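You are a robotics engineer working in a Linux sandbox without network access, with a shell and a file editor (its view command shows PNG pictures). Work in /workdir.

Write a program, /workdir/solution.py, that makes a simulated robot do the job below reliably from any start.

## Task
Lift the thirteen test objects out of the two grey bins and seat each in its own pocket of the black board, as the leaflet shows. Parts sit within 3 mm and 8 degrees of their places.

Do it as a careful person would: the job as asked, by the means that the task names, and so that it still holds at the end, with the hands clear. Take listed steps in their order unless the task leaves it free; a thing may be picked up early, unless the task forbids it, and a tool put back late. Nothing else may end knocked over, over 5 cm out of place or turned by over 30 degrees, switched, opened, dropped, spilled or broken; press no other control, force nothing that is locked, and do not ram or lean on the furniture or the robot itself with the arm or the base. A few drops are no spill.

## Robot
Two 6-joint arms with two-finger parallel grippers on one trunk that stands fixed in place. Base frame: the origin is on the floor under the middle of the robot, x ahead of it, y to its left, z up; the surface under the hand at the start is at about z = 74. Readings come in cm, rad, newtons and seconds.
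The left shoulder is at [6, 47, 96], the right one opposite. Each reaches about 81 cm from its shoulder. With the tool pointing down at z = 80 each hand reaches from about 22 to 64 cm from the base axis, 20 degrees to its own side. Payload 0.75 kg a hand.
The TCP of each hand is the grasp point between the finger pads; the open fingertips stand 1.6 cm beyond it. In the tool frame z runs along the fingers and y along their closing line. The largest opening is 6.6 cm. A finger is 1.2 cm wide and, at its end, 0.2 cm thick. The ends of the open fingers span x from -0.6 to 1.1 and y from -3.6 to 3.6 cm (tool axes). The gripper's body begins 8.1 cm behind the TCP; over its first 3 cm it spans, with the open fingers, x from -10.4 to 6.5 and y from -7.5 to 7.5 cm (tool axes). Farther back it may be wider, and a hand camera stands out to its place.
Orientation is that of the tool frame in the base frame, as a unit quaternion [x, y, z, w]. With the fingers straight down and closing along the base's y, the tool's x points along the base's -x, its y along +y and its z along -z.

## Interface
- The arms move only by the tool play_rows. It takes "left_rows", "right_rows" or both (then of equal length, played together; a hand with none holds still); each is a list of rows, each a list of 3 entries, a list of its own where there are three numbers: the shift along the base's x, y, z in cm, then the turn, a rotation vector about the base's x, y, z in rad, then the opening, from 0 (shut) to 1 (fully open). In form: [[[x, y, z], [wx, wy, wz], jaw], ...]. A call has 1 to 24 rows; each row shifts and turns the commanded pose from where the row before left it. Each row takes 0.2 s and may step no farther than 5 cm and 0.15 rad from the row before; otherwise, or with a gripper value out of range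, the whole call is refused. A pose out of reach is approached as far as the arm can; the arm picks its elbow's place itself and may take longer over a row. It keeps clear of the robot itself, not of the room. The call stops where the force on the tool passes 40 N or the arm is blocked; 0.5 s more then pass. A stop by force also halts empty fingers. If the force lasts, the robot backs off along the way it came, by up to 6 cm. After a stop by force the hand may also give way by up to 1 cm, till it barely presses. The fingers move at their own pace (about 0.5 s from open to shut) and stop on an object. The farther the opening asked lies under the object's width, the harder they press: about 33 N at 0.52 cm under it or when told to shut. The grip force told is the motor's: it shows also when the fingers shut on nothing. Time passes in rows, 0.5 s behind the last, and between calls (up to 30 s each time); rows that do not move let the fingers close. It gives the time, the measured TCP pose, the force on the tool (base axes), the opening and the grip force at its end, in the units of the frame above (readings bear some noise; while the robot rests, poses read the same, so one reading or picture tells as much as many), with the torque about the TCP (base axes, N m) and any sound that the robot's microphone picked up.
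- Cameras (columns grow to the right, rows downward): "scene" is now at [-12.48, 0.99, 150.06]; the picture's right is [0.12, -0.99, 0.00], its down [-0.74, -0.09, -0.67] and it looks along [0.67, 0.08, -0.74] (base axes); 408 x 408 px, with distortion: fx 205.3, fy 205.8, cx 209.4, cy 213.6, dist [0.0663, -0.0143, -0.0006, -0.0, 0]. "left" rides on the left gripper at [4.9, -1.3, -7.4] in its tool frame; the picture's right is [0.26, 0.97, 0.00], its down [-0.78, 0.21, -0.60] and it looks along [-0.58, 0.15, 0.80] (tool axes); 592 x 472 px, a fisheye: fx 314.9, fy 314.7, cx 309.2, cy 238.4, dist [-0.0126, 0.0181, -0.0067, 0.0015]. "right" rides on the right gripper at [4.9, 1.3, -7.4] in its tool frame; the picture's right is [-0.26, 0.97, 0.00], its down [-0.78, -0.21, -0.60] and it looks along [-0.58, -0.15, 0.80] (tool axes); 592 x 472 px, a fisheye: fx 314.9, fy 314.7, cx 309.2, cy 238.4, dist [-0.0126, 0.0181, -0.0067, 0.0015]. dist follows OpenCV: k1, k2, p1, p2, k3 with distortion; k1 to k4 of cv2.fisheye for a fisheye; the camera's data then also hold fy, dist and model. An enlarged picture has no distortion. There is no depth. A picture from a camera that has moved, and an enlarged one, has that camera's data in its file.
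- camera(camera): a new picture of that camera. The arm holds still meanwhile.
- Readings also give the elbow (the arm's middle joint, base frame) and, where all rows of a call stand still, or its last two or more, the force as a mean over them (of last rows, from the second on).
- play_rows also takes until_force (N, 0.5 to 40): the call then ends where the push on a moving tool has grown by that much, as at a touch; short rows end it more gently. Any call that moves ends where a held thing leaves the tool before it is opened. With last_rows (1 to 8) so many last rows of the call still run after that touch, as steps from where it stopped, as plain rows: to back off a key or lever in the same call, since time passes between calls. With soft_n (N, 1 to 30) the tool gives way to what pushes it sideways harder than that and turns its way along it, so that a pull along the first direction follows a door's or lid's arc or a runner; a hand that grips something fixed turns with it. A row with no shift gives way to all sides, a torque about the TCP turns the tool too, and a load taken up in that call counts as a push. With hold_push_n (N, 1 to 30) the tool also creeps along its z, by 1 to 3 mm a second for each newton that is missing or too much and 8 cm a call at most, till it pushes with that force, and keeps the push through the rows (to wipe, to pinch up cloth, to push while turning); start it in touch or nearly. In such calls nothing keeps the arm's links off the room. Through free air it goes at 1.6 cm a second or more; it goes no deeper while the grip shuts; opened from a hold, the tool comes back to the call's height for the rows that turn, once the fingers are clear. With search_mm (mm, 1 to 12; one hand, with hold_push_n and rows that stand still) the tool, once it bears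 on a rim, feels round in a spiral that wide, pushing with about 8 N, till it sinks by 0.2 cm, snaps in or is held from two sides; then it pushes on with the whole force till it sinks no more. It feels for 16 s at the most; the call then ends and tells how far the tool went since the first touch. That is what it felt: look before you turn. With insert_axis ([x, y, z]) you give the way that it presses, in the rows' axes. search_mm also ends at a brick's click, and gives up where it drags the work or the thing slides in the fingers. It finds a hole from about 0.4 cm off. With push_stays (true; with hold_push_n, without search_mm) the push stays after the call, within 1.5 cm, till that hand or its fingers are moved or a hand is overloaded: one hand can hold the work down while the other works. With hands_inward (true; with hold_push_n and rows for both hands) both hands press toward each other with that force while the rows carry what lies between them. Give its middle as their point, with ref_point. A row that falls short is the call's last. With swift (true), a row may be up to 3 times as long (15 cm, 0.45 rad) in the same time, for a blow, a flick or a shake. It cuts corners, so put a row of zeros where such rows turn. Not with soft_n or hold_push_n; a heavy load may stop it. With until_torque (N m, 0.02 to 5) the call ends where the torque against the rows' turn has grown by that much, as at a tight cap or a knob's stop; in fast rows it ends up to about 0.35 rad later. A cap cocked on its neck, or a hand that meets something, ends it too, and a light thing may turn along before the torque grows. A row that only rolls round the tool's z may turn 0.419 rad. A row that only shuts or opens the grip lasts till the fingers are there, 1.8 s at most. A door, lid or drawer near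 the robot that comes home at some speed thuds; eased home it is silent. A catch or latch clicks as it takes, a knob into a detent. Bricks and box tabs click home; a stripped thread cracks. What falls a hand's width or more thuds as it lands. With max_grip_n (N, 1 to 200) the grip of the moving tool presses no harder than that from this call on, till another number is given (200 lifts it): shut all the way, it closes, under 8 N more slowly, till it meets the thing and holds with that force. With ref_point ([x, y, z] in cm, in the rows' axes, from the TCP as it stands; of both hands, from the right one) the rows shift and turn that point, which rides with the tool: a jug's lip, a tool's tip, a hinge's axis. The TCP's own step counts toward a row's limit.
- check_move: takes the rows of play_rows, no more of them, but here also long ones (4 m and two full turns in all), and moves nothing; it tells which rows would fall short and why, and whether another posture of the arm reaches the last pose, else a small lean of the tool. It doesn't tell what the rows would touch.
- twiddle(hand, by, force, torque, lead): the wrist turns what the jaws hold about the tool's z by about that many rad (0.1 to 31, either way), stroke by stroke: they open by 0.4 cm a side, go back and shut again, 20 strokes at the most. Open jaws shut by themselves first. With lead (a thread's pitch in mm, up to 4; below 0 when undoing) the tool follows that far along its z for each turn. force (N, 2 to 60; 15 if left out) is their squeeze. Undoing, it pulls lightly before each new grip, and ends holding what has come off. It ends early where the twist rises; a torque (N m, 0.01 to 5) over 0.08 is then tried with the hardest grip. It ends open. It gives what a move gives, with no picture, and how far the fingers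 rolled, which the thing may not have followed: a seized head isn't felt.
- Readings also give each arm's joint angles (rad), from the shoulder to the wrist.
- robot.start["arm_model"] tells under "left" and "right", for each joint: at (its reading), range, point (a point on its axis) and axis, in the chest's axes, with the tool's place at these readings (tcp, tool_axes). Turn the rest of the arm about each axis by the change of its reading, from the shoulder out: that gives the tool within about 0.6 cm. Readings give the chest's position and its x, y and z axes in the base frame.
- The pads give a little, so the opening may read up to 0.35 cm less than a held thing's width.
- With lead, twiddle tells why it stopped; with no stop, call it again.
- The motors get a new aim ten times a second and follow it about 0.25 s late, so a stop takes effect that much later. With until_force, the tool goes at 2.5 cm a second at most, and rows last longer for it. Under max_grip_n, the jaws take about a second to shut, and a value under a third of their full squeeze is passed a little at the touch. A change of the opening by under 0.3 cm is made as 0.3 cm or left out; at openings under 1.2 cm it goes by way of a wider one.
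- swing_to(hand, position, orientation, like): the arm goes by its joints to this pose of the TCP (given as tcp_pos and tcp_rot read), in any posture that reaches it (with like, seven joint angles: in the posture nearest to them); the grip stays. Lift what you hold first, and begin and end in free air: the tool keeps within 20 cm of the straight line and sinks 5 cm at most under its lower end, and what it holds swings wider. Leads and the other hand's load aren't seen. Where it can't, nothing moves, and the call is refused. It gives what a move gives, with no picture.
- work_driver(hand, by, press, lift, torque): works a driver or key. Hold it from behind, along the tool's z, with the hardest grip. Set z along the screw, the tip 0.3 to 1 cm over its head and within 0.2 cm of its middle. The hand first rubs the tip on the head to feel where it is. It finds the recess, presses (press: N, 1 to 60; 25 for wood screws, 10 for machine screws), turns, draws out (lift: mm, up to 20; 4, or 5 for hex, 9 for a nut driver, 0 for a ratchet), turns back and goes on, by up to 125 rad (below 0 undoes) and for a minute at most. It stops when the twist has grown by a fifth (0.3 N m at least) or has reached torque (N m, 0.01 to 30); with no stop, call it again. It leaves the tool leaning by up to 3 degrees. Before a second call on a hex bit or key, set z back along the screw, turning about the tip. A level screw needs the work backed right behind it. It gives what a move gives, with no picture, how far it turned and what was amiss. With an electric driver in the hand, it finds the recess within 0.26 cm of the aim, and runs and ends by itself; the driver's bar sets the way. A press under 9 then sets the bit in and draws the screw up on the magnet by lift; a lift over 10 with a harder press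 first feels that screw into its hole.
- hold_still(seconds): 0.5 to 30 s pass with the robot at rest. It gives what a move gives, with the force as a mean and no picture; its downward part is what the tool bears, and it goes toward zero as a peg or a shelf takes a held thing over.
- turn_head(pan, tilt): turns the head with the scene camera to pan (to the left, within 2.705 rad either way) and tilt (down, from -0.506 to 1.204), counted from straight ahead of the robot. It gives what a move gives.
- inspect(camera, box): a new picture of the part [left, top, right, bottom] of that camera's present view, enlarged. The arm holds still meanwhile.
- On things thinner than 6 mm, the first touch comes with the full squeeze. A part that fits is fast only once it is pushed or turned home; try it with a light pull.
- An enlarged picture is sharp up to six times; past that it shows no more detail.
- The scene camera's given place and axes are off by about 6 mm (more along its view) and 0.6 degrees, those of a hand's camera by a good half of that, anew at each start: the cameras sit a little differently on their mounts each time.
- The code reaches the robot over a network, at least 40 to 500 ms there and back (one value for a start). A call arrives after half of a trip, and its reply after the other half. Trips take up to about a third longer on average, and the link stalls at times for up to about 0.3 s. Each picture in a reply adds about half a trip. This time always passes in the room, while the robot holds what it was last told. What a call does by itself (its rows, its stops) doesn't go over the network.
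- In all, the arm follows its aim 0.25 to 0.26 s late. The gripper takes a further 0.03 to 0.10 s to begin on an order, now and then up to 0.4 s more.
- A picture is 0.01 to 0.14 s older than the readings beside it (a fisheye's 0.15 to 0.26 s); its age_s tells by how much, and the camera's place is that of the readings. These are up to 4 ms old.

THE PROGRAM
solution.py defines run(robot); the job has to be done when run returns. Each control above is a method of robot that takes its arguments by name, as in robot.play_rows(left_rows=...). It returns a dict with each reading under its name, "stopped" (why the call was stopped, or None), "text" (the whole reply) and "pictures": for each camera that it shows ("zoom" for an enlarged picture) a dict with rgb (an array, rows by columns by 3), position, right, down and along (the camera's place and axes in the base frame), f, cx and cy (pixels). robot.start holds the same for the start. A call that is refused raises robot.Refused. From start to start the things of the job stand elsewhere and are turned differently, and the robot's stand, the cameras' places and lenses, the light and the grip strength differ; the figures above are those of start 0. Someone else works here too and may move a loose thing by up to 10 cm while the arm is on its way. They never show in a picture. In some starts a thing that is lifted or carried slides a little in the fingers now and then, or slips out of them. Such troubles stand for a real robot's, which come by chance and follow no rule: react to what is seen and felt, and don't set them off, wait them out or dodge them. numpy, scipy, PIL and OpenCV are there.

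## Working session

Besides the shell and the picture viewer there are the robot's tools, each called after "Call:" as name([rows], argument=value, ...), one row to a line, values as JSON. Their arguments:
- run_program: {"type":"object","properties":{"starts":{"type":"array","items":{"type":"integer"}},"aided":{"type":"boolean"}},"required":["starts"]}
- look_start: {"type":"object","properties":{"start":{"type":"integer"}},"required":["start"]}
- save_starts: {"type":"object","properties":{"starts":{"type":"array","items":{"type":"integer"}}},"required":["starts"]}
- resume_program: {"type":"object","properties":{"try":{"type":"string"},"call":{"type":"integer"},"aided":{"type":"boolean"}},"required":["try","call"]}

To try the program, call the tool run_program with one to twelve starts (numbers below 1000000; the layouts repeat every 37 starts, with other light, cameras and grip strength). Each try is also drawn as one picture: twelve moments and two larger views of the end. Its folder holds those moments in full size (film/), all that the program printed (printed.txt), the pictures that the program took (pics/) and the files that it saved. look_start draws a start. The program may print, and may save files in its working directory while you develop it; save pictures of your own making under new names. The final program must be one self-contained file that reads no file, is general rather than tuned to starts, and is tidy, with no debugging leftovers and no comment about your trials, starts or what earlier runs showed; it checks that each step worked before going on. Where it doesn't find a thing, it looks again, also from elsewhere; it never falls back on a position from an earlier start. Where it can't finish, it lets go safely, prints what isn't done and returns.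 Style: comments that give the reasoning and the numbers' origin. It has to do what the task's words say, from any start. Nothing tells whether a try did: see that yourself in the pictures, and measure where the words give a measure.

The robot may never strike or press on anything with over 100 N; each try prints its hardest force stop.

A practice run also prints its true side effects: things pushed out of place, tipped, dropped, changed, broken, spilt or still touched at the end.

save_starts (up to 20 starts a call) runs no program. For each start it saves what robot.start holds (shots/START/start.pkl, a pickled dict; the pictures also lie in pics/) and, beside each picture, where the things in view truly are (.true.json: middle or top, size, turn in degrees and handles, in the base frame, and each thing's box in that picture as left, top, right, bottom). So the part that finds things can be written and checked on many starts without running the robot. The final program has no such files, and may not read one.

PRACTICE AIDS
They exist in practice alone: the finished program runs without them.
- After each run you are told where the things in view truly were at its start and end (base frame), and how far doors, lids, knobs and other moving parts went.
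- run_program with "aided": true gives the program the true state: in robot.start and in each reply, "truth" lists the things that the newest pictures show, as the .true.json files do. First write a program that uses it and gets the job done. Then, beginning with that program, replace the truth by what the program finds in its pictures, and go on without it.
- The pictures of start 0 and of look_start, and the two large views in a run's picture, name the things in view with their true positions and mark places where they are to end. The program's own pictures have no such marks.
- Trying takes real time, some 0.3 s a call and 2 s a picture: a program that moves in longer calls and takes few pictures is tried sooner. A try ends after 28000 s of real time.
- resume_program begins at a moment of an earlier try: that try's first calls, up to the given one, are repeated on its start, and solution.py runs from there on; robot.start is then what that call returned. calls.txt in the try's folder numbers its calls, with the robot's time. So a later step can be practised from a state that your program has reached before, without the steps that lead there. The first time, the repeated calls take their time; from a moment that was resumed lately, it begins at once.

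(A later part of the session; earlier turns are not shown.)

```bash
cd /workdir && cat src/p4_arm.py src/p5_plan.py
```

```text
# ----------------------------------------------------------------------------------------------
# The arms. Three poses of a hand are kept apart: as commanded, as read from the motors, and the
# true one, which is in the frame in which the board was found and is learnt from the hand camera.
# ----------------------------------------------------------------------------------------------


class Trouble(Exception):
    """A step didn't go as planned; the job looks again and plans anew."""


class Arm:
    # Links (cm) and the kink in the upper arm (rad), as in robot.start["arm_model"].
    UPPER, KINK, FORE, HAND = 30.585, 0.196, 30.0, 19.97
    TOOL = np.array([[0, 0, 1], [0, 1, 0], [-1, 0, 0]])
    # Joint ranges. The elbow is never driven straighter than 0.3, and the wrist is kept bent
    # one way, so that the arm never has to flip its forearm.
    LOW, HIGH = np.array([-3.05, -1.8, 0.3, -3.05, 0.15, -3.05]), np.array([3.05, 1.221, 3.1, 3.05, 2.19, 3.05])
    # A joint rests short of its command by friction: command - reading = BIAS + BAND * direction.
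    BIAS, BAND = np.array([0, -7, -6, 0, 0, 0]) / 1000, np.array([3, 15, 9, 3, 3, 3]) / 1000
    # Spreads of what puts the true pose off the read one: the joints' zeros, their sag under the
    # hand's weight, the shoulder's place, the hand's seat on the wrist, and a rest that changes with posture.
    ERRORS = np.r_[np.full(6, 1.0 * DEG), np.full(6, 0.7 * DEG), spread(0.8, 0.6), spread(0.3, 2.0), spread(0.12, 0.5)]

    def __init__(self, robot, name):
        self.robot, self.name, self.side = robot, name, 1 if name == "left" else -1
        self.shoulder = np.array(robot.start["arm_model"][name]["point"][1]) + robot.start["chest position"]
        self.mirror = np.array([-self.side, 1, 1, -self.side, 1, -self.side])
        self.gripper = Gripper(self.side)
        self.read(robot.start)
        self.command, self.jaw = self.forward(self.q), self.gripper.width / Gripper.FULL
        self.offset, self.bias = np.zeros(6), self.BIAS.copy()
        self.mount = inverse(self.command) @ View(robot.start["pictures"][name]).given
        self.errors, self.covariance, self.seen_at = np.zeros(len(self.ERRORS)), np.diag(self.ERRORS ** 2), self.q
        self.cargo = None  # a Body in the tool's frame

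    def read(self, reply):
        self.q = np.delete(reply[f"{self.name}_joint angles"], 2) * self.mirror
        self.gripper.width = reply[f"{self.name}_width"]

    # Kinematics, for one posture or a stack of them.

    def chain(self, q):
        """The tool's pose, each joint's axis, and a point on each axis."""
        base = about(2, q[..., 0])
        elbow = self.shoulder + (base @ about(1, q[..., 1] + self.KINK))[..., 2] * self.UPPER
        fore = base @ about(1, q[..., 1] + q[..., 2] - np.pi / 2)
        wrist, rolled = elbow + fore[..., 0] * self.FORE, fore @ about(0, q[..., 3])
        hand = rolled @ about(1, q[..., 4]) @ about(0, q[..., 5])
        axes = np.stack([base[..., 2], base[..., 1], base[..., 1], fore[..., 0], rolled[..., 1], hand[..., 0]], -2)
        points = np.stack([self.shoulder + 0 * elbow] * 2 + [elbow] + [wrist] * 3, -2)
        return pose(hand @ self.TOOL, wrist + hand[..., 0] * self.HAND), axes, points

    def forward(self, q):
        return self.chain(q)[0]

    def solve(self, T):
        """The joints for a read pose, and the reach to spare; beyond its reach the wrist stops short."""
        x, y, z = np.moveaxis(T[..., :3, 3] - self.HAND * T[..., :3, 2] - self.shoulder, -1, 0)
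        distance, slope = np.sqrt(x * x + y * y + z * z), np.arctan2(np.hypot(x, y), z)
        # The upper arm can't be lowered to level, so a low wrist needs a bent elbow.
        beyond = np.maximum(slope - self.KINK - self.HIGH[1], 0)
        least = np.maximum(beyond + np.arcsin(np.minimum(np.sin(beyond) * self.UPPER / self.FORE, 1)),
                           self.LOW[2] - self.KINK)
        squares, product = self.UPPER ** 2 + self.FORE ** 2, 2 * self.UPPER * self.FORE
        bend = np.maximum(np.arccos(np.clip((distance ** 2 - squares) / product, -1, 1)), least)
        upper = slope - np.arctan2(self.FORE * np.sin(bend), self.UPPER + self.FORE * np.cos(bend))
        fore = about(2, np.arctan2(y, x)) @ about(1, upper + bend - np.pi / 2)
        R = fore.swapaxes(-1, -2) @ T[..., :3, :3] @ self.TOOL.T
        q = [np.arctan2(y, x), upper - self.KINK, bend + self.KINK, np.arctan2(R[..., 1, 0], -R[..., 2, 0]),
             np.arccos(np.clip(R[..., 0, 0], -1, 1)), np.arctan2(R[..., 0, 1], R[..., 0, 2])]
        return np.stack(q, -1), np.sqrt(squares + product * np.cos(least)) - distance

    # The true pose. A Kalman filter keeps the errors listed in ERRORS.

    def effects(self, q):
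        """The read pose, and how each error shifts and turns the hand from there."""
        T, axes, points = self.chain(q)
        tcp = T[..., None, :3, 3]
        joints = np.concatenate([np.cross(axes, tcp - points), axes], -1).swapaxes(-1, -2)
        weight_at = tcp - 12 * T[..., None, :3, 2]
        sag = np.cross(axes, weight_at - points)[..., None, :, 2] / [1, 50, 30, 8, 8, 8]
        lever = T[..., :3, 3] - [50, 0, TABLE_Z]
        rest = np.eye(6) * self.nearness(q)[..., None, None]
        return T, np.concatenate([joints, joints * sag, carried(np.eye(4), lever), carried(T, 0 * lever), rest], -1)

    def nearness(self, q):
        return np.exp(-length(q - self.seen_at) / 0.8)

    def true(self, q):
        T, effects = self.effects(q)
        return nudged(T, effects @ self.errors)

    @property
    def tool(self):
        return self.true(self.q)

    def joints_for(self, T):
        """The joints that put the hand truly at T, and the reach to spare."""
        q, spare = self.solve(T)
        for _ in range(2):
            q, spare = self.solve(nudged(T, -self.effects(q)[1] @ self.errors))
        return q, spare

    def expected_camera(self):
        """Moves the filter on to the present posture; gives the camera as it should stand."""
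        kept = np.r_[np.ones(len(self.ERRORS) - 6), np.full(6, 0.95 * self.nearness(self.q))]
        self.errors, self.seen_at = self.errors * kept, self.q
        self.covariance = self.covariance * np.outer(kept, kept) + np.diag(self.ERRORS ** 2 * (1 - kept ** 2))
        tool = self.tool
        self.to_camera = carried(np.eye(4), tool[:3, :3] @ self.mount[:3, 3]) @ self.effects(self.q)[1]
        return Body(None, tool @ self.mount, self.to_camera @ self.covariance @ self.to_camera.T)

    def learn(self, camera):
        """Takes over what a fit made of the expected camera."""
        gain = self.covariance @ self.to_camera.T @ np.linalg.inv(camera.prior)
        self.errors = self.errors + gain @ gap(camera.T, camera.expected)
        self.covariance = self.covariance + gain @ (camera.covariance - camera.prior) @ gain.T

    # Moving.

    def send(self, commands, **options):
        """Plays rows through the commanded poses. Returns whether they ran to their end."""
        steps = []
        for T in commands:
            step = gap(T, self.command)
            count = int(max(length(step[:3]) / 4.5, length(step[3:]) / 0.14)) + 1
            steps, self.command = steps + [step / count] * count, T
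        for first in range(0, len(steps), 24):
            rows = [[step[:3].tolist(), step[3:].tolist(), self.jaw] for step in steps[first:first + 24]]
            reply = self.robot.play_rows(**{f"{self.name}_rows": rows}, **options)
            self.read(reply)
            if reply["stopped"]:
                self.command, self.offset = self.forward(self.q), np.zeros(6)
                return False
        return True

    def swing(self, T):
        """Goes to a pose given outright, after which the commanded pose is known exactly."""
        like = np.insert(self.solve(T)[0] * self.mirror, 2, 0)
        self.read(self.robot.swing_to(hand=self.name, position=T[:3, 3].tolist(), like=like.tolist(),
                                      orientation=Rotation.from_matrix(T[:3, :3]).as_quat().tolist()))
        self.command, self.offset = T, self.solve(T)[0] - self.q

    def follow(self, path, pace, touching=False):
        """Moves through the postures in `path`, eased at both ends, at up to `pace` cm a row."""
        path = np.vstack([self.q, path])
        poses = self.forward(path)
        steps = gap(poses[1:], poses[:-1])
        effort = np.r_[0, np.cumsum(np.maximum(length(steps[:, :3]) / pace, length(steps[:, 3:]) / 0.13))]
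        share = np.linspace(0, 1, int(1.5 * effort[-1]) + 3)
        stations = np.array([np.interp(effort[-1] * share ** 2 * (3 - 2 * share), effort, joint) for joint in path.T]).T
        commands, turned_at, direction = [], self.q, np.zeros(6)
        for q in stations[1:]:
            moving = np.abs(q - turned_at) > 0.0008  # half an encoder's step
            direction, turned_at = np.where(moving, np.sign(q - turned_at), direction), np.where(moving, q, turned_at)
            self.offset = np.where(moving, self.bias + self.BAND * direction, self.offset)
            commands.append(np.clip(q + self.offset, self.LOW, self.HIGH))
        if not self.send(self.forward(np.array(commands))):
            raise Trouble(f"the {self.name} arm was stopped")
        self.offset = commands[-1] - self.q
        if not touching:
            self.bias += 0.4 * np.abs(direction) * np.clip(self.offset - self.BAND * direction - self.bias, -0.015, 0.015)

    def line_to(self, T, pace=1.5, touching=False):
        """Moves the hand in a straight line to the true pose T."""
        start = self.tool
        shares = np.linspace(0, 1, int(length(gap(T, start)[:3]) / 0.5) + 2)[1:, None]
        self.follow(self.joints_for(nudged(start, gap(T, start) * shares))[0], pace, touching)

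    def set_jaw(self, width):
        self.jaw = float(np.clip(width / Gripper.FULL, 0, 1))
        self.send([self.command])

    def points(self):
        """Points round the hand and what it holds, in the tool's frame."""
        points = self.gripper.points(max(self.gripper.width, self.jaw * Gripper.FULL))
        return points if self.cargo is None else np.vstack([points, moved(self.cargo.T, self.cargo.model.hull.corners)])

    def rise(self, terrain):
        """Goes straight up till the hand and what it holds are clear for travel."""
        lift = terrain.lift(self.tool[None], self.points())[0]
        if lift > 0.3:
            self.line_to(shifted(self.tool, UP * lift))

    def travel(self, T, terrain):
        """Goes by the joints to T, or to where it is clear above T, and over all that lies between."""
        self.rise(terrain)
        poses = self.true(np.linspace(self.q, self.joints_for(T)[0], 41))
        heights, lowest = poses[:, 2, 3], poses[:, 2, 3] + terrain.lift(poses, self.points())
        way = np.r_[0, np.cumsum(length(gap(poses[1:], poses[:-1]) * [1, 1, 0, 8, 8, 8]))]
        # Climbs start early, at a slope of 1 in 1, and there are no dips between two humps.
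        wanted = np.maximum((lowest - np.abs(way - way[:, None])).max(1), np.linspace(heights[0], T[2, 3], len(way)))
        wanted = np.minimum(np.maximum.accumulate(wanted), np.maximum.accumulate(wanted[::-1])[::-1])
        self.follow(self.joints_for(shifted(poses, np.outer(wanted - heights, UP)))[0], 3.5)
# ----------------------------------------------------------------------------------------------
# Planning. The far pockets are reached only with an outstretched arm and a hand that leans by up
# to 60 degrees, which a bin's walls rarely allow, and some only by the other arm. So a part is
# set down on the table and taken anew wherever no single grip is good at both ends.
# ----------------------------------------------------------------------------------------------

HOPELESS = 1000.0


class Terrain:
    """The height of whatever stands on the table. Hands come straight down, so heights tell all."""

    CELL, CORNER, SHAPE = 0.25, np.array([5.0, -80.0]), (380, 640)
    # Margins (cm) beside and above things, and the cost of a hand that comes within them.
    MARGINS = np.array([(0.2, 0.05, HOPELESS), (0.5, 0.2, 3.0), (0.9, 0.4, 1.0), (1.5, 0.7, 0.4)])

    def __init__(self, lumps):
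        height = np.full(self.SHAPE, TABLE_Z, np.float32)
        for lump in lumps:
            (i0, j0), (i1, j1) = self.cells(lump.corners.min(0)), self.cells(lump.corners.max(0))
            xy = self.CORNER + self.CELL * (np.dstack(np.mgrid[i0:i1 + 1, j0:j1 + 1]) + 0.5)
            upward = np.where(np.abs(lump.planes[:, 2]) < 1e-4, 1e-4, lump.planes[:, 2])
            # Upright faces are moved out by half a cell, so that thin walls don't fall between cells.
            z = (0.1 * length(lump.planes[:, :2]) - xy @ lump.planes[:, :2].T - lump.planes[:, 3]) / upward
            top = np.minimum(z[..., upward > 0].min(-1), lump.corners[:, 2].max())
            patch = height[i0:i1 + 1, j0:j1 + 1]
            patch[:] = np.where(top >= z[..., upward < 0].max(-1), np.maximum(top, patch), patch)
        sizes = 2 * np.rint(self.MARGINS[:, 0] / self.CELL).astype(int) + 1
        self.heights = np.dstack([cv2.dilate(height, cv2.getStructuringElement(cv2.MORPH_ELLIPSE, (n, n))) + float(above)
                                  for n, above in zip(sizes, self.MARGINS[:, 1])])

    def cells(self, points):
        return np.moveaxis(np.clip((points[..., :2] - self.CORNER) / self.CELL, 0, np.array(self.SHAPE) - 1), -1, 0).astype(int)

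    def intrusion(self, points):
        """How deep each set of points dips into each margin."""
        i, j = self.cells(points)
        return (self.heights[i, j] - points[..., 2:].astype(np.float32)).max(-2)

    def cost(self, points):
        return np.clip(self.intrusion(points) / 0.2, 0, 1) @ self.MARGINS[:, 2]

    def lift(self, tools, points):
        """How far each pose of a hand has to rise to pass 1.5 cm over everything."""
        return self.intrusion(moved(tools, points))[:, -1] + 0.8


class Grips:
    """The ways to hold a solid: tool poses in its frame, with the jaws' widths and a cost for each."""

    PLAY = 0.75  # between each open finger and the solid; the hand is placed to about 0.2 cm

    def __init__(self, solid, tools, widths, costs):
        self.solid, self.tools, self.widths, self.costs = solid, tools, widths, costs
        across = np.abs(moved(inverse(tools), solid.hull.corners)[..., 1]).max(1)
        self.openings = np.minimum(2 * (across + self.PLAY), Gripper.FULL)

    @classmethod
    def of(cls, solid):
        """Each pinch, either way round and from every 5 degrees about it, but for twins of one another."""
        kept, known = [], set()
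        for axis, middle, width, cost in solid.pinches:
            down = np.array([0, 1.0, 0]) if abs(axis[2]) > 0.9 else -UP
            for y, angle in itertools.product((axis, -axis), range(0, 360, 5)):
                z = turn(y * angle * DEG) @ down
                tool = pose(np.c_[np.cross(y, z), y, z], middle) @ pose(t=-Gripper.PAD)
                if not (isinstance(solid, Ball) and kept) and tuple(np.rint(tool * 97).flat) not in known:
                    known |= {tuple(np.rint(twin * 97).flat) for twin in solid.turns @ tool}
                    kept.append((tool, width, cost))
        return cls(solid, *map(np.array, zip(*kept)))

    def rate(self, arm, place, terrain, openings):
        """For each grip, the cost and pose of the best hand that holds the solid so at `place`."""
        tools = (place @ self.solid.turns)[None] @ self.tools[:, None]
        costs = np.full(tools.shape[:2], HOPELESS)
        tried = (tools[..., 2, 2] < -np.cos(66 * DEG)) & (np.abs(tools[..., 2, 1]) < np.sin(25 * DEG))
        if tried.any():
            tried[tried] = arm.solve(tools[tried])[1] > -3
        if tried.any():
            costs[tried] = posture_cost(arm, tools[tried])
            # Of the many turns of a round solid, only the handiest are checked for room.
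            tried &= (costs < HOPELESS) & (costs <= np.sort(costs, 1)[:, :100 if len(costs) == 1 else 24][:, -1:])
            costs[~tried] = HOPELESS
            shut, spread_out = arm.gripper.points(0), arm.gripper.points(1) - arm.gripper.points(0)
            points = shut + spread_out * openings[np.nonzero(tried)[0], None, None]
            costs[tried] += terrain.cost(moved(tools[tried], points))
        best = np.arange(len(costs)), costs.argmin(1)
        return costs[best], tools[best]


def posture_cost(arm, tools):
    q, spare = arm.joints_for(tools)

    def over(value, easy, scale):
        return (np.maximum(value - easy, 0) / scale) ** 2

    # The hand leans with its camera underneath, which then sees the board ever more edgewise.
    lean = np.arcsin(-tools[:, 2, 0])
    cost = (over(-spare, -2.5, 1.5) + over(-spare, -0.5, 0.25) + over(-q[:, 4], -0.6, 0.2) + over(q[:, 4], 1.8, 0.25)
            + over(np.abs(q[:, 3]), 0.8, 0.8) + over(np.abs(q[:, 5]), 1.0, 2.0) + over(np.abs(q[:, 5]), 2.6, 0.2)
            + over(lean, 15 * DEG, 30 * DEG) + over(-lean, 0, 30 * DEG) + over(np.abs(tools[:, 2, 1]), 0, 0.15))
    within = ((q[:, 3:] > arm.LOW[3:] + 0.08) & (q[:, 3:] < arm.HIGH[3:] - 0.08)).all(1)
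    return np.where(within & (spare > -0.3), cost, HOPELESS)


class Plan:
    """The cheapest way from where a solid is to its seat, with up to two stops on the way.

    Stops and seats are (pose, cost) pairs, and each stop gets the cost of going on from there."""

    MOVE = 4.0  # the cost of one more pick and place

    def __init__(self, grips, arms, terrain, seats, stops):
        self.grips, self.arms, self.terrain, self.seats, self.stops = grips, arms, terrain, seats, stops
        self.onward = np.array([np.min([self.putting(arm, grips, T)[0] + cost for T, cost in seats[arm]], 0) for arm in arms])
        self.stop_costs = None

    def putting(self, arm, grips, place):
        return grips.rate(arm, place, self.terrain, grips.widths + 2 * RELEASE)

    def add_stops(self):
        """Rating the stops takes seconds, so it is left till one could be of use."""
        if self.stop_costs is None:
            grips, self.stop_costs = self.grips, np.zeros(0)
            if self.stops:
                at_stop = np.array([[grips.rate(arm, T, self.terrain, grips.openings)[0] + cost / 2 for arm in self.arms]
                                    for T, cost in self.stops])
                for _ in range(2):
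                    self.stop_costs = self.MOVE + (at_stop + grips.costs + self.onward).min((1, 2))
                    self.onward = np.minimum(self.onward, (at_stop + self.stop_costs[:, None, None]).min(0))

    def first_grip(self, place):
        """The cost of the whole way from `place`, and the arm, grip and hand pose to begin it with."""
        costs, tools = zip(*[self.grips.rate(arm, place, self.terrain, self.grips.openings) for arm in self.arms])
        costs = np.array(costs) + self.grips.costs
        if (costs + self.onward).min() > costs.min() + self.onward.min() + self.MOVE:
            self.add_stops()
        a, g = np.unravel_index((costs + self.onward).argmin(), costs.shape)
        return (costs + self.onward)[a, g], self.arms[a], g, tools[a][g]

    def destination(self, arm, seat_only=False):
        """Where to take the solid as it now lies in the hand: the cost, whether it's the seat, and the hand's pose."""
        grip = Grips(self.grips.solid, inverse(arm.cargo.T)[None], np.array([arm.gripper.width]), np.zeros(1))

        def best(places, is_seat):
            rated = [(self.putting(arm, grip, T), cost) for T, cost in places]
            return [(costs[0] + cost, is_seat, tools[0]) for (costs, tools), cost in rated]

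        options = best(self.seats[arm], True)
        if not seat_only and min(option[0] for option in options) > self.onward.min() + self.MOVE:
            self.add_stops()
            options += best([(T, cost / 2 + rest) for (T, cost), rest in zip(self.stops, self.stop_costs)], False)
        return min(options, key=lambda option: option[0])


RELEASE = 0.45  # how far each finger is drawn back from a part that has been put down
```

```bash
cd /workdir && cat src/p6_job.py dev/hooks.py dev/tweak.py
```

```text
# ----------------------------------------------------------------------------------------------
# The job.
# ----------------------------------------------------------------------------------------------

LOOSE = spread((0.15, 0.15, 0.02), (0.3, 0.3, 2))  # a part that lies where it was last seen
SEATED = spread((0.06, 0.06, 0.03), (0.5, 0.5, 1.5))  # a part within the play of its pocket


class Workplace:
    """What stands where, and the looks that tell it."""

    def __init__(self, robot):
        self.robot, self.arms = robot, [Arm(robot, "left"), Arm(robot, "right")]
        self.board, self.bins, self.scene = None, [], None
        self.parts = {}  # the parts that rest somewhere known, as Bodies
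        self.seated = set()

    def seat(self, solid):
        return self.board.T @ self.board.model.seat(solid)

    def bodies(self, without=None):
        return [self.board, *self.bins, *[part for solid, part in self.parts.items() if solid is not without]]

    def terrain(self, without=None):
        if self.board is None:
            return Terrain([])
        floors = [Convex(np.vstack([at_height(box.model.floor, z) for z in (0, -1)])).at(box.T) for box in self.bins]
        # The leaflet leans back from at least 2 cm behind the board; this wedge takes it in wherever it stands.
        leaflet = Convex([(x, y, z) for x in (-38, 38) for y, z in ((12.5, -2), (27, 25), (35, 25), (35, -2))])
        return Terrain([lump for body in self.bodies(without) for lump in body.lumps] + floors + [leaflet.at(self.board.T)])

    # The scene camera.

    def zoom(self, point, half):
        """An enlarged picture that takes in `half` cm to either side of a point."""
        middle = self.wide.pixels(self.scene.T, np.array(point, float))
        size = max(half * self.wide.f[0] / (self.scene.T[:3, 2] @ (point - self.scene.T[:3, 3])), self.wide.size[0] / 12)
        left, top = np.clip(middle - size, 0, self.wide.size - 2 * size)
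        box = [int(round(side)) for side in (left, top, left + 2 * size, top + 2 * size)]
        return View(self.robot.inspect(camera="scene", box=box)["pictures"]["zoom"])

    def survey(self):
        """Finds the board and the bins. The board's measured pose anchors all other poses."""
        for pan in (0, 0.25, -0.25):
            self.robot.turn_head(pan=pan, tilt=0.85)
            self.wide = View(self.robot.camera(camera="scene")["pictures"]["scene"])
            self.scene = Body(None, self.wide.given, spread(0.8, 0.6))
            found = find_board(self.zoom(np.array([55, 50 * pan, Board.TOP_Z]), 38), self.scene, Board())
            if found.support > 0.6:
                break
        else:
            raise Trouble("the board isn't in sight")
        # The board is level and of known height, so what the fit says otherwise is the camera's error.
        level = flat_pose(*found.T[:2, 3], Board.TOP_Z, np.arctan2(found.T[1, 0], found.T[0, 0]))
        self.scene.T = level @ inverse(found.T) @ self.scene.T
        board = Body(found.model, level, spread((1, 1, 0), (0, 0, 1)))
        bins = [Body(Bin(), level @ pose(t=(x, 0, Bin.FLOOR_Z - Board.TOP_Z)), spread((1, 1, 0), (0, 0, 1)))
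                for x in (-Bin.OFFSET, Bin.OFFSET)]
        views = [self.zoom(body.T[:3, 3], 20) for body in (board, *bins)]
        fit(views, self.scene, [board, *bins], looseness=0.3)
        self.board, *self.bins = (Body(body.model, body.T) for body in (board, *bins))
        self.seated = board.model.filled
        for view, box in zip(views[1:], self.bins):
            self.search(view, self.scene.T, box.T[:3, 3], 13, upright=True)

    # Finding parts.

    def floors(self, middle, half, step):
        """Points all over a square, at the height of the board, the bins' floors or the table."""
        spots = at_height(grid((half, step), (half, step)) + middle[:2], TABLE_Z)
        for body, outline in [(self.board, self.board.model.outline)] + [(box, box.model.floor) for box in self.bins]:
            spots[inside(outline, moved(inverse(body.T), spots)), 2] = body.T[2, 3]
        return spots

    def white(self, view, camera):
        """The picture's colour cast, from the board and the bins' floors, which are nearly neutral."""
        uv = view.pixels(camera, np.vstack([moved(body.T, at_height(grid((10, 1), (10, 1)), 0))
                                            for body in (self.board, *self.bins)]))
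        if view.contains(uv).sum() > 20:
            view.white = np.median(chroma(view.colours(uv[view.contains(uv)])), 0) - chroma((128, 131, 136))
        return view.white

    def search(self, view, camera, middle, half, upright=False, blockers=()):
        """Looks for the parts that are missing in a square round `middle`."""
        held = [arm.cargo.model for arm in self.arms if arm.cargo]
        missing = [solid for solid in SOLIDS if solid not in self.parts and solid not in held]
        step = 2.3 * length(middle - camera[:3, 3]) / view.f[0]
        spots, white = self.floors(middle, half, step), self.white(view, camera)
        # Coloured parts come first; what they explain can't then be taken for a grey one.
        for coloured in (True, False):
            lumps = [*blockers, *[lump for body in self.bodies()[1:] for lump in body.lumps]]
            candidates = [body for solid in missing if solid.coloured == coloured for body in
                          find_part(solid, view, camera, white, spots, solid.downs[:1 if upright else None], lumps)]
            for body in sorted(candidates, key=lambda body: -body.score):
                free = all(length(body.T[:3, 3] - part.T[:3, 3]) > 2.2 for part in self.parts.values())
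                if body.score > 0.55 and free and body.model not in self.parts:
                    self.parts[body.model] = Body(body.model, body.T, LOOSE)

    # The hand cameras.

    def picture(self, arm):
        return View(self.robot.camera(camera=arm.name)["pictures"][arm.name])

    def fingers(self, arm):
        """The fingers, in the hand camera's frame."""
        return [lump.at(inverse(arm.mount)) for lump in arm.gripper.lumps]

    def calibrate(self, arm):
        """Finds where the camera sits on its mount, from the outlines of the open fingers."""
        view, camera = self.picture(arm), Body(None, arm.mount, spread((0.25, 0.25, 0.35), 0.15))
        fingers = Body(arm.gripper, np.eye(4))
        shifts = grid((0.7, 0.07), (0.7, 0.07), (0.9, 0.15))
        camera.T = inverse(best_shift(view, camera.T, arm.gripper, np.eye(4), shifts)[1]) @ camera.T
        if fit([view], camera, [fingers], looseness=0.3) > 0.5:
            arm.mount = camera.T

    def measure_cargo(self, arm, view):
        """Finds how the part lies in the fingers. It can slide between the pads and swing about them."""
        solid, last, fingers = arm.cargo.model, arm.cargo.T, self.fingers(arm)
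        swings = 0 if isinstance(solid, Ball) else 1
        sigma = spread((0.25, 0.08, 0.25), swings * np.array([1.5, 4, 1.5]))

        def fitted(T, looseness):
            body = Body(solid, T, sigma)
            fit([view], Body(None, arm.mount), [body], fingers, looseness)
            return body

        best = fitted(last, 0.5)
        if best.support < max(0.85 * arm.cargo.support, 0.5):
            shifts, blockers = grid((2, 0.09), (0, 1), (2, 0.09)), arm.gripper.lumps
            candidates = [best_shift(view, arm.mount, solid, nudged(last, np.r_[0, 0, 0, 0, angle, 0]), shifts, blockers, 8)
                          for angle in grid((swings * 48 * DEG, 4 * DEG))[:, 0]]
            best = max([best] + [fitted(T, 0.3) for T in distinct(candidates, 4, 0.4)], key=lambda body: body.support)
        arm.cargo = best

    def look(self, arm):
        """Takes a hand picture; learns where the hand truly is, and where the parts in view are."""
        view = self.picture(arm)
        blockers = self.fingers(arm)
        if arm.cargo:
            self.measure_cargo(arm, view)
            blockers += [lump.at(inverse(arm.mount)) for lump in arm.cargo.lumps]
        camera, bodies = arm.expected_camera(), self.bodies()

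        def starts():
            if camera.prior.diagonal()[3:].max() < (1.2 * DEG) ** 2:
                yield camera.expected, 1.0
            for reach in (3.5, 8):
                for T in aim_camera(view, Body(None, camera.expected, camera.prior), bodies, blockers, reach):
                    yield T, 0.7

        for camera.T, looseness in starts():
            if fit([view], camera, bodies, blockers, looseness) > 0.5:
                break
            for body in bodies:
                body.T = body.expected
        else:
            raise Trouble(f"the {arm.name} camera can't tell where it is")
        arm.learn(camera)
        for solid, part in self.parts.items():
            part.T = part.expected = part.T if part.support > 0.5 and solid not in self.seated else part.expected
        return view


class Job(Workplace):
    def __init__(self, robot):
        super().__init__(robot)
        self.grips = {solid: Grips.of(solid) for solid in SOLIDS}

    def rest_pose(self, arm):
        """Beside the robot, hanging straight down: clear of the other arm and of the scene camera's view."""
        return pose(np.diag([-1.0, 1, -1]), (24, 54 * arm.side, 102))

    def park(self, arm):
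        if length(gap(self.rest_pose(arm), arm.tool)[:3]) > 5:
            arm.travel(self.rest_pose(arm), self.terrain())

    def make_way(self, arm):
        self.park(self.arms[arm is self.arms[0]])

    def prepare(self):
        for arm in self.arms:
            arm.swing(self.rest_pose(arm))
        self.survey()
        for arm in self.arms[::-1]:
            self.calibrate(arm)
            self.make_way(arm)
            # Till its errors are known a hand stays high, where they only seem to turn the picture.
            for x, y, z, lean, heading in ((-13, 24, 18, 0, 0), (-8, 16, 11, 25, -35)):
                R = about(2, heading * arm.side * DEG) @ about(1, -lean * DEG) @ self.rest_pose(arm)[:3, :3]
                arm.travel(pose(R, self.board.T[:3, 3] + (x, y * arm.side, z)), self.terrain())
                self.look(arm)

    def plan(self, solid):
        seat, seats = shifted(self.seat(solid), UP * 0.3), {}
        for arm in self.arms:
            # At the end of its reach an arm gains by leaning the part back; the chamfer rights it.
            foot, axis = seat[:3, 3] - UP * solid.height / 2, unit(np.cross(UP, arm.shoulder - seat[:3, 3]))
            seats[arm] = [(pose(turn(axis * lean * DEG), foot + UP * 0.04 * lean) @ shifted(seat, -foot), cost)
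                          for lean, cost in ((0, 0), (4, 4), (8, 10))]
        x = self.board.T[0, 3] - 19
        stops = [(solid.resting(-UP, x, y, TABLE_Z, yaw), 0) for y in (-14, 0, 14) for yaw in solid.yaws(-UP, 15 * DEG)]
        return Plan(self.grips[solid], self.arms, self.terrain(solid), seats, stops)

    def check_part(self, arm, solid):
        """Looks at the part that the hand is heading for. Returns whether it's still where it was."""
        view, part = self.look(arm), self.parts[solid]
        if part.support > 0.5 or part.shown < 0.2:
            return True
        del self.parts[solid]
        blockers = [lump.at(arm.tool) for lump in arm.gripper.lumps]
        self.search(view, arm.tool @ arm.mount, part.T[:3, 3], 12, blockers=blockers)
        return False

    def pick(self, solid, plan):
        """Takes the part as the plan says. Returns the arm, or None if the part has moved."""
        cost, arm, g, tool = plan.first_grip(self.parts[solid].T)
        if cost >= HOPELESS:
            raise Trouble(f"no way to take the {solid.name} to its pocket")
        self.make_way(arm)
        grip, terrain = inverse(self.parts[solid].T) @ tool, self.terrain()
        arm.jaw = plan.grips.openings[g] / Gripper.FULL
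        # The first look is from back along the fingers, which keeps the part in the picture.
        arm.travel(tool @ pose(t=(0, 0, -4)), terrain)
        above = terrain.lift(tool[None], arm.points())[0] - 0.8
        for height in (above, 1.0, 0):
            if not self.check_part(arm, solid):
                return None
            arm.line_to(shifted(self.parts[solid].T @ grip, UP * height))
        arm.set_jaw(0)
        if not -0.6 < arm.gripper.width - plan.grips.widths[g] < 0.4:
            arm.set_jaw(plan.grips.openings[g])
            raise Trouble(f"the fingers didn't close on the {solid.name} as expected")
        self.seated.discard(solid)
        held = inverse(arm.tool) @ self.parts.pop(solid).T
        arm.cargo = Body(solid, shifted(held, (0, inverse(grip)[1, 3] - held[1, 3], 0)))
        arm.rise(plan.terrain)
        self.look(arm)
        return arm

    def lower(self, arm, place, height, touching=False):
        """Brings the part to `height` over its place."""
        arm.line_to(shifted(self.aimed(arm, place), UP * height), 0.8 if height < 2 else 1.5, touching)

    def aimed(self, arm, place):
        """The hand's pose that has the part at its place."""
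        return arm.cargo.model.like(place, self.planned @ arm.cargo.T) @ inverse(arm.cargo.T)

    def miss(self, arm, place):
        """How far the part's foot is from its place: the worst of its corners sideways, and upward."""
        solid, now = arm.cargo.model, arm.tool @ arm.cargo.T
        place = solid.like(place, now)
        foot = solid.hull.corners[moved(place, solid.hull.corners)[:, 2] < moved(place, solid.hull.corners)[:, 2].min() + 0.7]
        off = moved(now, foot) - moved(place, foot)
        return length(off[:, :2]).max(), off[:, 2].max()

    def put(self, arm, plan):
        """Takes the part to its pocket or to a stop on the table, and lets it go there."""
        solid = arm.cargo.model
        cost, is_seat, self.planned = plan.destination(arm)
        for _ in range(3):
            if cost >= HOPELESS:
                raise Trouble(f"nowhere to put the {solid.name} as it lies in the hand")
            arm.travel(self.planned, plan.terrain)
            self.look(arm)
            before = self.planned
            cost, is_seat, self.planned = plan.destination(arm)
            if length(gap(self.planned, before) * [1, 1, 1, 8, 8, 8]) < 3:
                break
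        place = self.planned @ arm.cargo.T
        if is_seat:
            self.insert(arm, place)
        else:
            self.lower(arm, place, 1.0)
            self.look(arm)
            self.lower(arm, place, 0.05, touching=True)
        self.let_go(arm, plan.terrain, self.seat(solid) if is_seat else place)
        if is_seat:
            self.check_seat(arm, solid)

    def insert(self, arm, place):
        rim = Board.DEPTH - 0.3  # the height over its place at which the part's foot is level with the board
        for _ in range(4):
            for height in (1.5, 0.7, 0.35, 0.3, 0.3, 0.3):
                self.lower(arm, place, rim + height)
                self.look(arm)
                if height < 1 and self.miss(arm, place)[0] < 0.12:
                    break
            self.lower(arm, place, 0, touching=True)
            self.look(arm)
            if self.miss(arm, place)[1] < rim - 0.4:
                return
        raise Trouble(f"the {arm.cargo.model.name} doesn't go into its pocket")

    def let_go(self, arm, terrain, place):
        solid = arm.cargo.model
        self.parts[solid] = Body(solid, solid.like(place, arm.tool @ arm.cargo.T), LOOSE)
        arm.cargo = None
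        arm.set_jaw(arm.gripper.width + 2 * RELEASE + 0.2)
        arm.rise(self.terrain())

    def check_seat(self, arm, solid):
        seat = self.parts[solid].T
        swings = 0 if isinstance(solid, Ball) else 1
        self.parts[solid] = part = Body(solid, seat, spread((0.2, 0.2, 0.4), swings * 5))
        self.look(arm)
        off = gap(solid.like(part.T, seat), seat)
        if part.support > 0.5 and length(off[:3]) < 0.3 and length(off[3:]) < 6 * DEG:
            self.seated.add(solid)
            self.parts[solid] = Body(solid, seat, SEATED)

    def do(self):
        self.prepare()
        for solid in SOLIDS:
            for _ in range(5):
                if solid in self.seated or solid not in self.parts:
                    break
                plan = self.plan(solid)
                arm = self.pick(solid, plan)
                if arm:
                    self.put(arm, plan)
        for arm in self.arms:
            self.park(arm)


def run(robot):
    Job(robot).do()
# ---- development hooks (not part of the final program) ----
import os, pickle, time, traceback
np.set_printoptions(linewidth=220, suppress=True, precision=2)
class _D:
    t = 0.0; n = 0; calls = 0; truth = {}; data = []; f = None; job = None; t0 = time.time(); rt = 0.0
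def _log(*a):
    print(f"[{_D.calls:4d} {_D.t:6.1f}]", *a, file=_D.f, flush=True)
class _Robot:
    def __init__(s, r): s.r = r; s.start = r.start; s.Refused = r.Refused
    def __getattr__(s, name):
        def call(**kw):
            t0 = time.time(); rep = getattr(s.r, name)(**kw); _D.rt += time.time() - t0; _D.calls += 1
            _D.t = rep.get("time", _D.t); _D.last = rep
            if rep.get("truth"): _D.truth = {t["name"]: t for t in rep["truth"]}
            if rep.get("stopped") or any("reach" in k or "sound" in k for k in rep): _log("  !!", name, rep.get("stopped"), {k: v for k, v in rep.items() if "reach" in k or "sound" in k})
            if name == "play_rows": _D.rows = rep
            if name in ("camera", "inspect"): _D.pic = list(rep["pictures"].values())[0]
            return rep
        return call
def _six(g): return np.r_[g[:3], g[3:] / DEG]
def _overlay(view, sets, scale=1.5):
    im = cv2.resize((255 * (view.rgb / 255.) ** 0.75).astype(np.uint8), None, fx=scale, fy=scale, interpolation=cv2.INTER_CUBIC)
    for cam, bodies, blockers in sets:
        m = Marks(view, cam, bodies, [l.at(cam) for l in blockers], 5)
        if len(m.uv) < 3: continue
        noise = np.hypot(0.4, 0.02 * m.gain); off, st = m.seek(4 * noise); good = (st > 0) & (np.abs(off) < 2 * noise)
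        for (u, v), g in zip((m.uv + 0.5) * scale, good):
            u, v = int(u), int(v); im[max(v - 1, 0):v + 1, max(u - 1, 0):u + 1] = (0, 255, 0) if g else (255, 0, 0)
    return im
def _wrap(cls, name):
    def deco(fn):
        orig = getattr(cls, name)
        setattr(cls, name, lambda self, *a, **k: fn(orig, self, *a, **k))
    return deco
def _state(job):
    return dict(board=job.board.T, bins=[b.T for b in job.bins], parts={s.name: (b.T, b.prior) for s, b in job.parts.items()}, seated=[s.name for s in job.seated])
@_wrap(Workplace, "picture")
def _(orig, self, arm):
    _D.view = orig(self, arm); return _D.view
@_wrap(Workplace, "look")
def _(orig, self, arm, *a, **k):
    _D.n += 1; before = arm.tool; cargo0 = arm.cargo; t0 = time.time(); r0 = _D.rt
    rec = dict(kind="look", n=_D.n, call=_D.calls, arm=arm.name, q=arm.q, mount=arm.mount, width=arm.gripper.width, before=before, cargo0=cargo0 and (cargo0.model.name, cargo0.T, cargo0.support), state=_state(self))
    try:
        return orig(self, arm, *a, **k)
    finally:
        view = _D.view; cam = arm.tool @ arm.mount; bl = self.fingers(arm); sets = []
        txt = ""
        if arm.cargo:
            sets.append((arm.mount, [arm.cargo], list(bl))); bl = bl + [l.at(inverse(arm.mount)) for l in arm.cargo.lumps]
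            txt = f"cargo sup {arm.cargo.support:.2f} d {_six(gap(arm.cargo.T, cargo0.T))}"
            tr = _D.truth.get(arm.cargo.model.name)
            if tr:
                s = arm.cargo.model; c = moved(arm.tool @ arm.cargo.T, np.r_[(s.outline.max(0) + s.outline.min(0)) / 2, 0][None])[0]
                txt += f" est-true {c - tr['centre']} tilt {tr['tilt']}"
        sets.append((cam, self.bodies(), bl))
        seen = " ".join(f"{b.model.name.split()[-1][:3] if b.model.name.startswith(('test','wood')) else b.model.name[:3]}{int(100 * b.support)}" for b in self.bodies() if b.shown > 0.15)
        _log(f"  look {_D.n} {arm.name[0]} jump {_six(gap(arm.tool, before))} {txt} | {seen} | {time.time() - t0 - (_D.rt - r0):.1f}s")
        rec.update(pic=_D.pic, after=arm.tool, cargo=arm.cargo and (arm.cargo.model.name, arm.cargo.T, arm.cargo.support), truth=_D.truth, given=view.given, cov=getattr(_D, "cov", None))
        rec["pic"] = dict(rec["pic"], rgb=cv2.imencode(".png", rec["pic"]["rgb"])[1]); _D.data.append(rec)
        cv2.imwrite(f"look{_D.n:03d}.jpg", _overlay(view, sets)[:, :, ::-1], [cv2.IMWRITE_JPEG_QUALITY, 85])
@_wrap(Arm, "learn")
def _(orig, self, camera):
    _D.cov = (camera.T, camera.covariance, camera.expected, camera.prior); return orig(self, camera)
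@_wrap(Arm, "follow")
def _(orig, self, path, pace, *a, **k):
    q0 = self.q; goal = np.atleast_2d(path)[-1]; off0 = self.offset; bias = self.bias.copy()
    try: return orig(self, path, pace, *a, **k)
    finally:
        e = gap(self.forward(self.q), self.forward(goal))
        _D.data.append(dict(kind="move", arm=self.name, q0=q0, goal=goal, q=self.q, offset=self.offset, off0=off0, bias=bias, tail=np.vstack([q0, path])[-3:], cargo=bool(self.cargo), touching=bool(a and a[0])))
        _log(f"  move {self.name[0]} by {gap(self.forward(goal), self.forward(q0))[:3]} err {_six(e)} dq {np.rint((self.q - goal) * 1000).astype(int)} F {_D.rows[self.name + '_force']} w {self.gripper.width}")
@_wrap(Arm, "set_jaw")
def _(orig, self, width):
    orig(self, width); _log(f"  jaw {self.name[0]} {width:.2f} -> {self.gripper.width} grip {_D.rows[self.name + '_grasp_force']}")
@_wrap(Workplace, "calibrate")
def _(orig, self, arm):
    m = arm.mount; orig(self, arm); _log("calibrate", arm.name, _six(gap(arm.mount, m)), "offset", np.rint(arm.offset * 1000))
    cv2.imwrite(f"cal_{arm.name}.jpg", _overlay(_D.view, [(arm.mount, [Body(arm.gripper, np.eye(4))], [])])[:, :, ::-1])
@_wrap(Workplace, "search")
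def _(orig, self, view, camera, *a, **k):
    had = set(self.parts); t0 = time.time(); _D.n += 1
    _D.data.append(dict(kind="search", n=_D.n, pic=dict(_D.pic, rgb=cv2.imencode(".png", _D.pic["rgb"])[1]), camera=camera, args=a, state=_state(self), truth=_D.truth))
    orig(self, view, camera, *a, **k)
    _log(f"search {_D.n} {time.time() - t0:.1f}s", [(s.name, b.T[:3, 3].round(1).tolist(), float(round(b.T[2, 2], 2))) for s, b in self.parts.items() if s not in had])
    cv2.imwrite(f"look{_D.n:03d}.jpg", _overlay(view, [(camera, self.bodies(), [])])[:, :, ::-1])
def _desc(arm, T):
    q, sp = arm.joints_for(T); return f"{arm.name} at {T[:3, 3]} lean {np.degrees(np.arcsin(-T[2, 0])):.0f} q {q} spare {sp:.1f}"
@_wrap(Plan, "first_grip")
def _(orig, self, place):
    r = orig(self, place); _log(f"PICK {self.grips.solid.name} cost {r[0]:.1f} w {self.grips.widths[r[2]]} {_desc(r[1], r[3])}"); return r
@_wrap(Plan, "destination")
def _(orig, self, arm, *a, **k):
    r = orig(self, arm, *a, **k); _log(f" dest {'seat' if r[1] else 'stop'} cost {r[0]:.1f} {_desc(arm, r[2])}"); return r
@_wrap(Job, "miss")
def _(orig, self, arm, place):
    r = orig(self, arm, place); now = arm.tool @ arm.cargo.T
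    _log(f"  miss {r[0]:.2f} up {r[1]:.2f} {_six(gap(now, arm.cargo.model.like(place, now)))}"); return r
@_wrap(Job, "check_seat")
def _(orig, self, arm, solid):
    r = orig(self, arm, solid); tr = _D.truth.get(solid.name)
    _log("SEATED" if solid in self.seated else "NOT SEATED", solid.name, tr and (tr["centre"], tr["yaw"], tr["tilt"], tr["foot_top_z"])); return r
_Tinit = Trouble.__init__
def _ti(self, *a): _Tinit(self, *a); _log("TROUBLE", *a)
Trouble.__init__ = _ti
_run = run
def run(robot):
    _D.f = open("log.txt", "w"); _D.data = []; _D.n = _D.calls = 0; _D.t0 = time.time(); _D.rt = 0.0
    if os.path.exists("/workdir/dev/tweak.py"): exec(open("/workdir/dev/tweak.py").read(), globals())
    try: _run(_Robot(robot))
    except Exception: _log(traceback.format_exc()); print(traceback.format_exc()[-200:])
    finally:
        _log(f"END real {time.time() - _D.t0:.0f}s in calls {_D.rt:.0f}s"); pickle.dump(_D.data, open("data.pkl", "wb"))
def _do(self):
    arm=self.arms[1]; rng=np.random.default_rng(0); out=[]
    arm.swing(self.rest_pose(arm))
    for z,lean in((77,55),(77,62),(80,45),(90,0)):
        for r in (72,74,75,76,77):
            R=about(2,.7)@about(1,-lean*DEG)@np.diag([-1.,1,-1]); T=pose(R,(6+(r-1-20*(1-np.sin(lean*DEG))*(lean<10))*np.cos(.7),-47+(r-1-20*(1-np.sin(lean*DEG))*(lean<10))*np.sin(.7),z)); g=gap(T,arm.command)
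            rep=self.robot.check_move(right_rows=[[g[:3].tolist(),g[3:].tolist(),1]]); _log(z,lean,r,'spare %.2f'%arm.solve(T)[1],rep['text'][:150].replace('\n',' '))
    for q0 in ([.7,1.05,.72,-.3,.7,.5],[.5,.6,1.5,.1,.9,.3],[.9,.85,1.1,.7,.7,-1.]):
        q0=np.array(q0); arm.follow(np.linspace(arm.q,q0,20),3); q=q0.copy(); d=np.ones(6)
        for i in range(45):
            d=np.where(rng.random(6)<.3,-d,d); d=np.where(np.abs(q-q0)>.05,-np.sign(q-q0),d)
            q=q+d*rng.choice([0,.002,.004,.008,.016,.03],6)
            arm.send([arm.forward(q)]*2); a=arm.q; t=_D.t
            if i%3==0: arm.read(self.robot.hold_still(seconds=2))
            out.append((q,a,arm.q,_D.t-t))
    pickle.dump(out,open('fr.pkl','wb'))
Job.do = _do
```

```bash
cd /workdir && cat build.sh && echo ---- && echo ---- && head -30 runs/010_start0/log.txt | cut -c1-220; cat dev/vl.py
```

```text
#!/bin/bash
# build.sh -> dev/sol.py (library); build.sh final -> solution.py ; build.sh dev -> solution.py with logging
cd /workdir
python - "$1" <<'PY'
import glob,sys
text="\n\n\n".join(open(f).read().strip("\n") for f in sorted(glob.glob('src/p[0-9]_*.py')))+"\n"
open('dev/sol.py','w').write(text)
if sys.argv[1]=='final': open('solution.py','w').write(text)
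if sys.argv[1]=='dev': open('solution.py','w').write(text+"\n\n"+open('dev/hooks.py').read())
PY
----
----
[   2    3.3]   !! check_move None {'every row is in reach': ''}
[   2    3.3] 77 55 72 spare 2.84 every row is in reach
[   3    3.3]   !! check_move None {'every row is in reach': ''}
[   3    3.3] 77 55 74 spare 0.95 every row is in reach
[   4    3.3]   !! check_move None {'every row is in reach': ''}
[   4    3.3] 77 55 75 spare -0.01 every row is in reach
[   5    3.3] 77 55 76 spare -0.96 right hand would fall short: row 1 (row 1: joint 2 at its end (1 is at the shoulder); short by 1.2 cm and 0.017 rad; no clear posture reaches the last
[   6    3.3] 77 55 77 spare -1.91 right hand would fall short: row 1 (row 1: joint 2 at its end (1 is at the shoulder); short by 2.2 cm and 0.035 rad; no clear posture reaches the last
[   7    3.3] 77 62 72 spare 3.00 right hand would fall short: row 1 (row 1: the arm can't take that pose from this posture; short by 21.4 cm and 0.401 rad; another posture of the arm 
[   8    3.3] 77 62 74 spare 1.15 right hand would fall short: row 1 (row 1: the arm can't take that pose from this posture; short by 19.5 cm and 0.349 rad; another posture of the arm 
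[   9    3.3]   !! check_move None {'every row is in reach': ''}
[   9    3.3] 77 62 75 spare 0.23 every row is in reach
[  10    3.3] 77 62 76 spare -0.70 right hand would fall short: row 1 (row 1: the arm can't take that pose from this posture; short by 2.3 cm and 0.035 rad; no clear posture reaches the
[  11    3.3] 77 62 77 spare -1.64 right hand would fall short: row 1 (row 1: the arm can't take that pose from this posture; short by 5.9 cm and 0.105 rad; no clear posture reaches the
[  12    3.3]   !! check_move None {'every row is in reach': ''}
[  12    3.3] 80 45 72 spare 2.62 every row is in reach
[  13    3.3]   !! check_move None {'every row is in reach': ''}
[  13    3.3] 80 45 74 spare 0.63 every row is in reach
[  14    3.3] 80 45 75 spare -0.36 right hand would fall short: row 1 (row 1: joint 2 at its end (1 is at the shoulder); short by 0.6 cm and 0.0 rad; no clear posture reaches the last p
[  15    3.3] 80 45 76 spare -1.36 right hand would fall short: row 1 (row 1: joint 2 at its end (1 is at the shoulder); short by 1.8 cm and 0.017 rad; no clear posture reaches the last
[  16    3.3] 80 45 77 spare -2.35 right hand would fall short: row 1 (row 1: joint 2 at its end (1 is at the shoulder); short by 3.0 cm and 0.035 rad; no clear posture reaches the last
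[  17    3.3]   !! check_move None {'every row is in reach': ''}
[  17    3.3] 90 0 72 spare 7.64 every row is in reach
[  18    3.3]   !! check_move None {'every row is in reach': ''}
[  18    3.3] 90 0 74 spare 5.70 every row is in reach
[  19    3.3]   !! check_move None {'every row is in reach': ''}
[  19    3.3] 90 0 75 spare 4.74 every row is in reach
[  20    3.3]   !! check_move None {'every row is in reach': ''}
[  20    3.3] 90 0 76 spare 3.77 every row is in reach
[  21    3.3]   !! check_move None {'every row is in reach': ''}
import pickle,time,sys
from sol import *
np.set_printoptions(linewidth=200,suppress=True,precision=3)
def load(run): return pickle.load(open(f'/workdir/runs/{run}/log.pkl','rb'))
def vw(r): return View(list(r['pictures'].values())[0])
def overlay(view,cam,bodies,blockers=(),scale=2,gamma=0.7,spacing=4):
    im=cv2.resize((255*(view.rgb/255.)**gamma).astype(np.uint8),None,fx=scale,fy=scale,interpolation=cv2.INTER_CUBIC)
    m=Marks(view,cam,bodies,[l.at(cam) for l in blockers],spacing)
    if len(m.uv)<3: return im
    noise=np.hypot(0.4,0.02*m.gain); off,st=m.seek(4*noise); good=(st>0)&(np.abs(off)<2*noise)
    for (u,v),g in zip((m.uv+0.5)*scale,good):
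        u,v=int(u),int(v); im[max(v-1,0):v+1,max(u-1,0):u+1]=(0,255,0) if g else (255,0,0)
    return im
def save(name,ims,cols):
    h=max(i.shape[0] for i in ims); w=max(i.shape[1] for i in ims)
    ims=[np.pad(i,((0,h-i.shape[0]),(0,w-i.shape[1]),(0,0))) for i in ims]
    while len(ims)%cols: ims.append(np.zeros_like(ims[0]))
    cv2.imwrite('/workdir/dev/'+name,np.vstack([np.hstack(ims[i:i+cols]) for i in range(0,len(ims),cols)])[:,:,::-1])
BY={s.name:s for s in SOLIDS}
def truth_pose(t):
    s=BY[t['name']]; T=flat_pose(*t['centre'],t['yaw']*DEG); c=(s.outline.max(0)+s.outline.min(0))/2
    return T@pose(t=(-c[0],-c[1],0))
```

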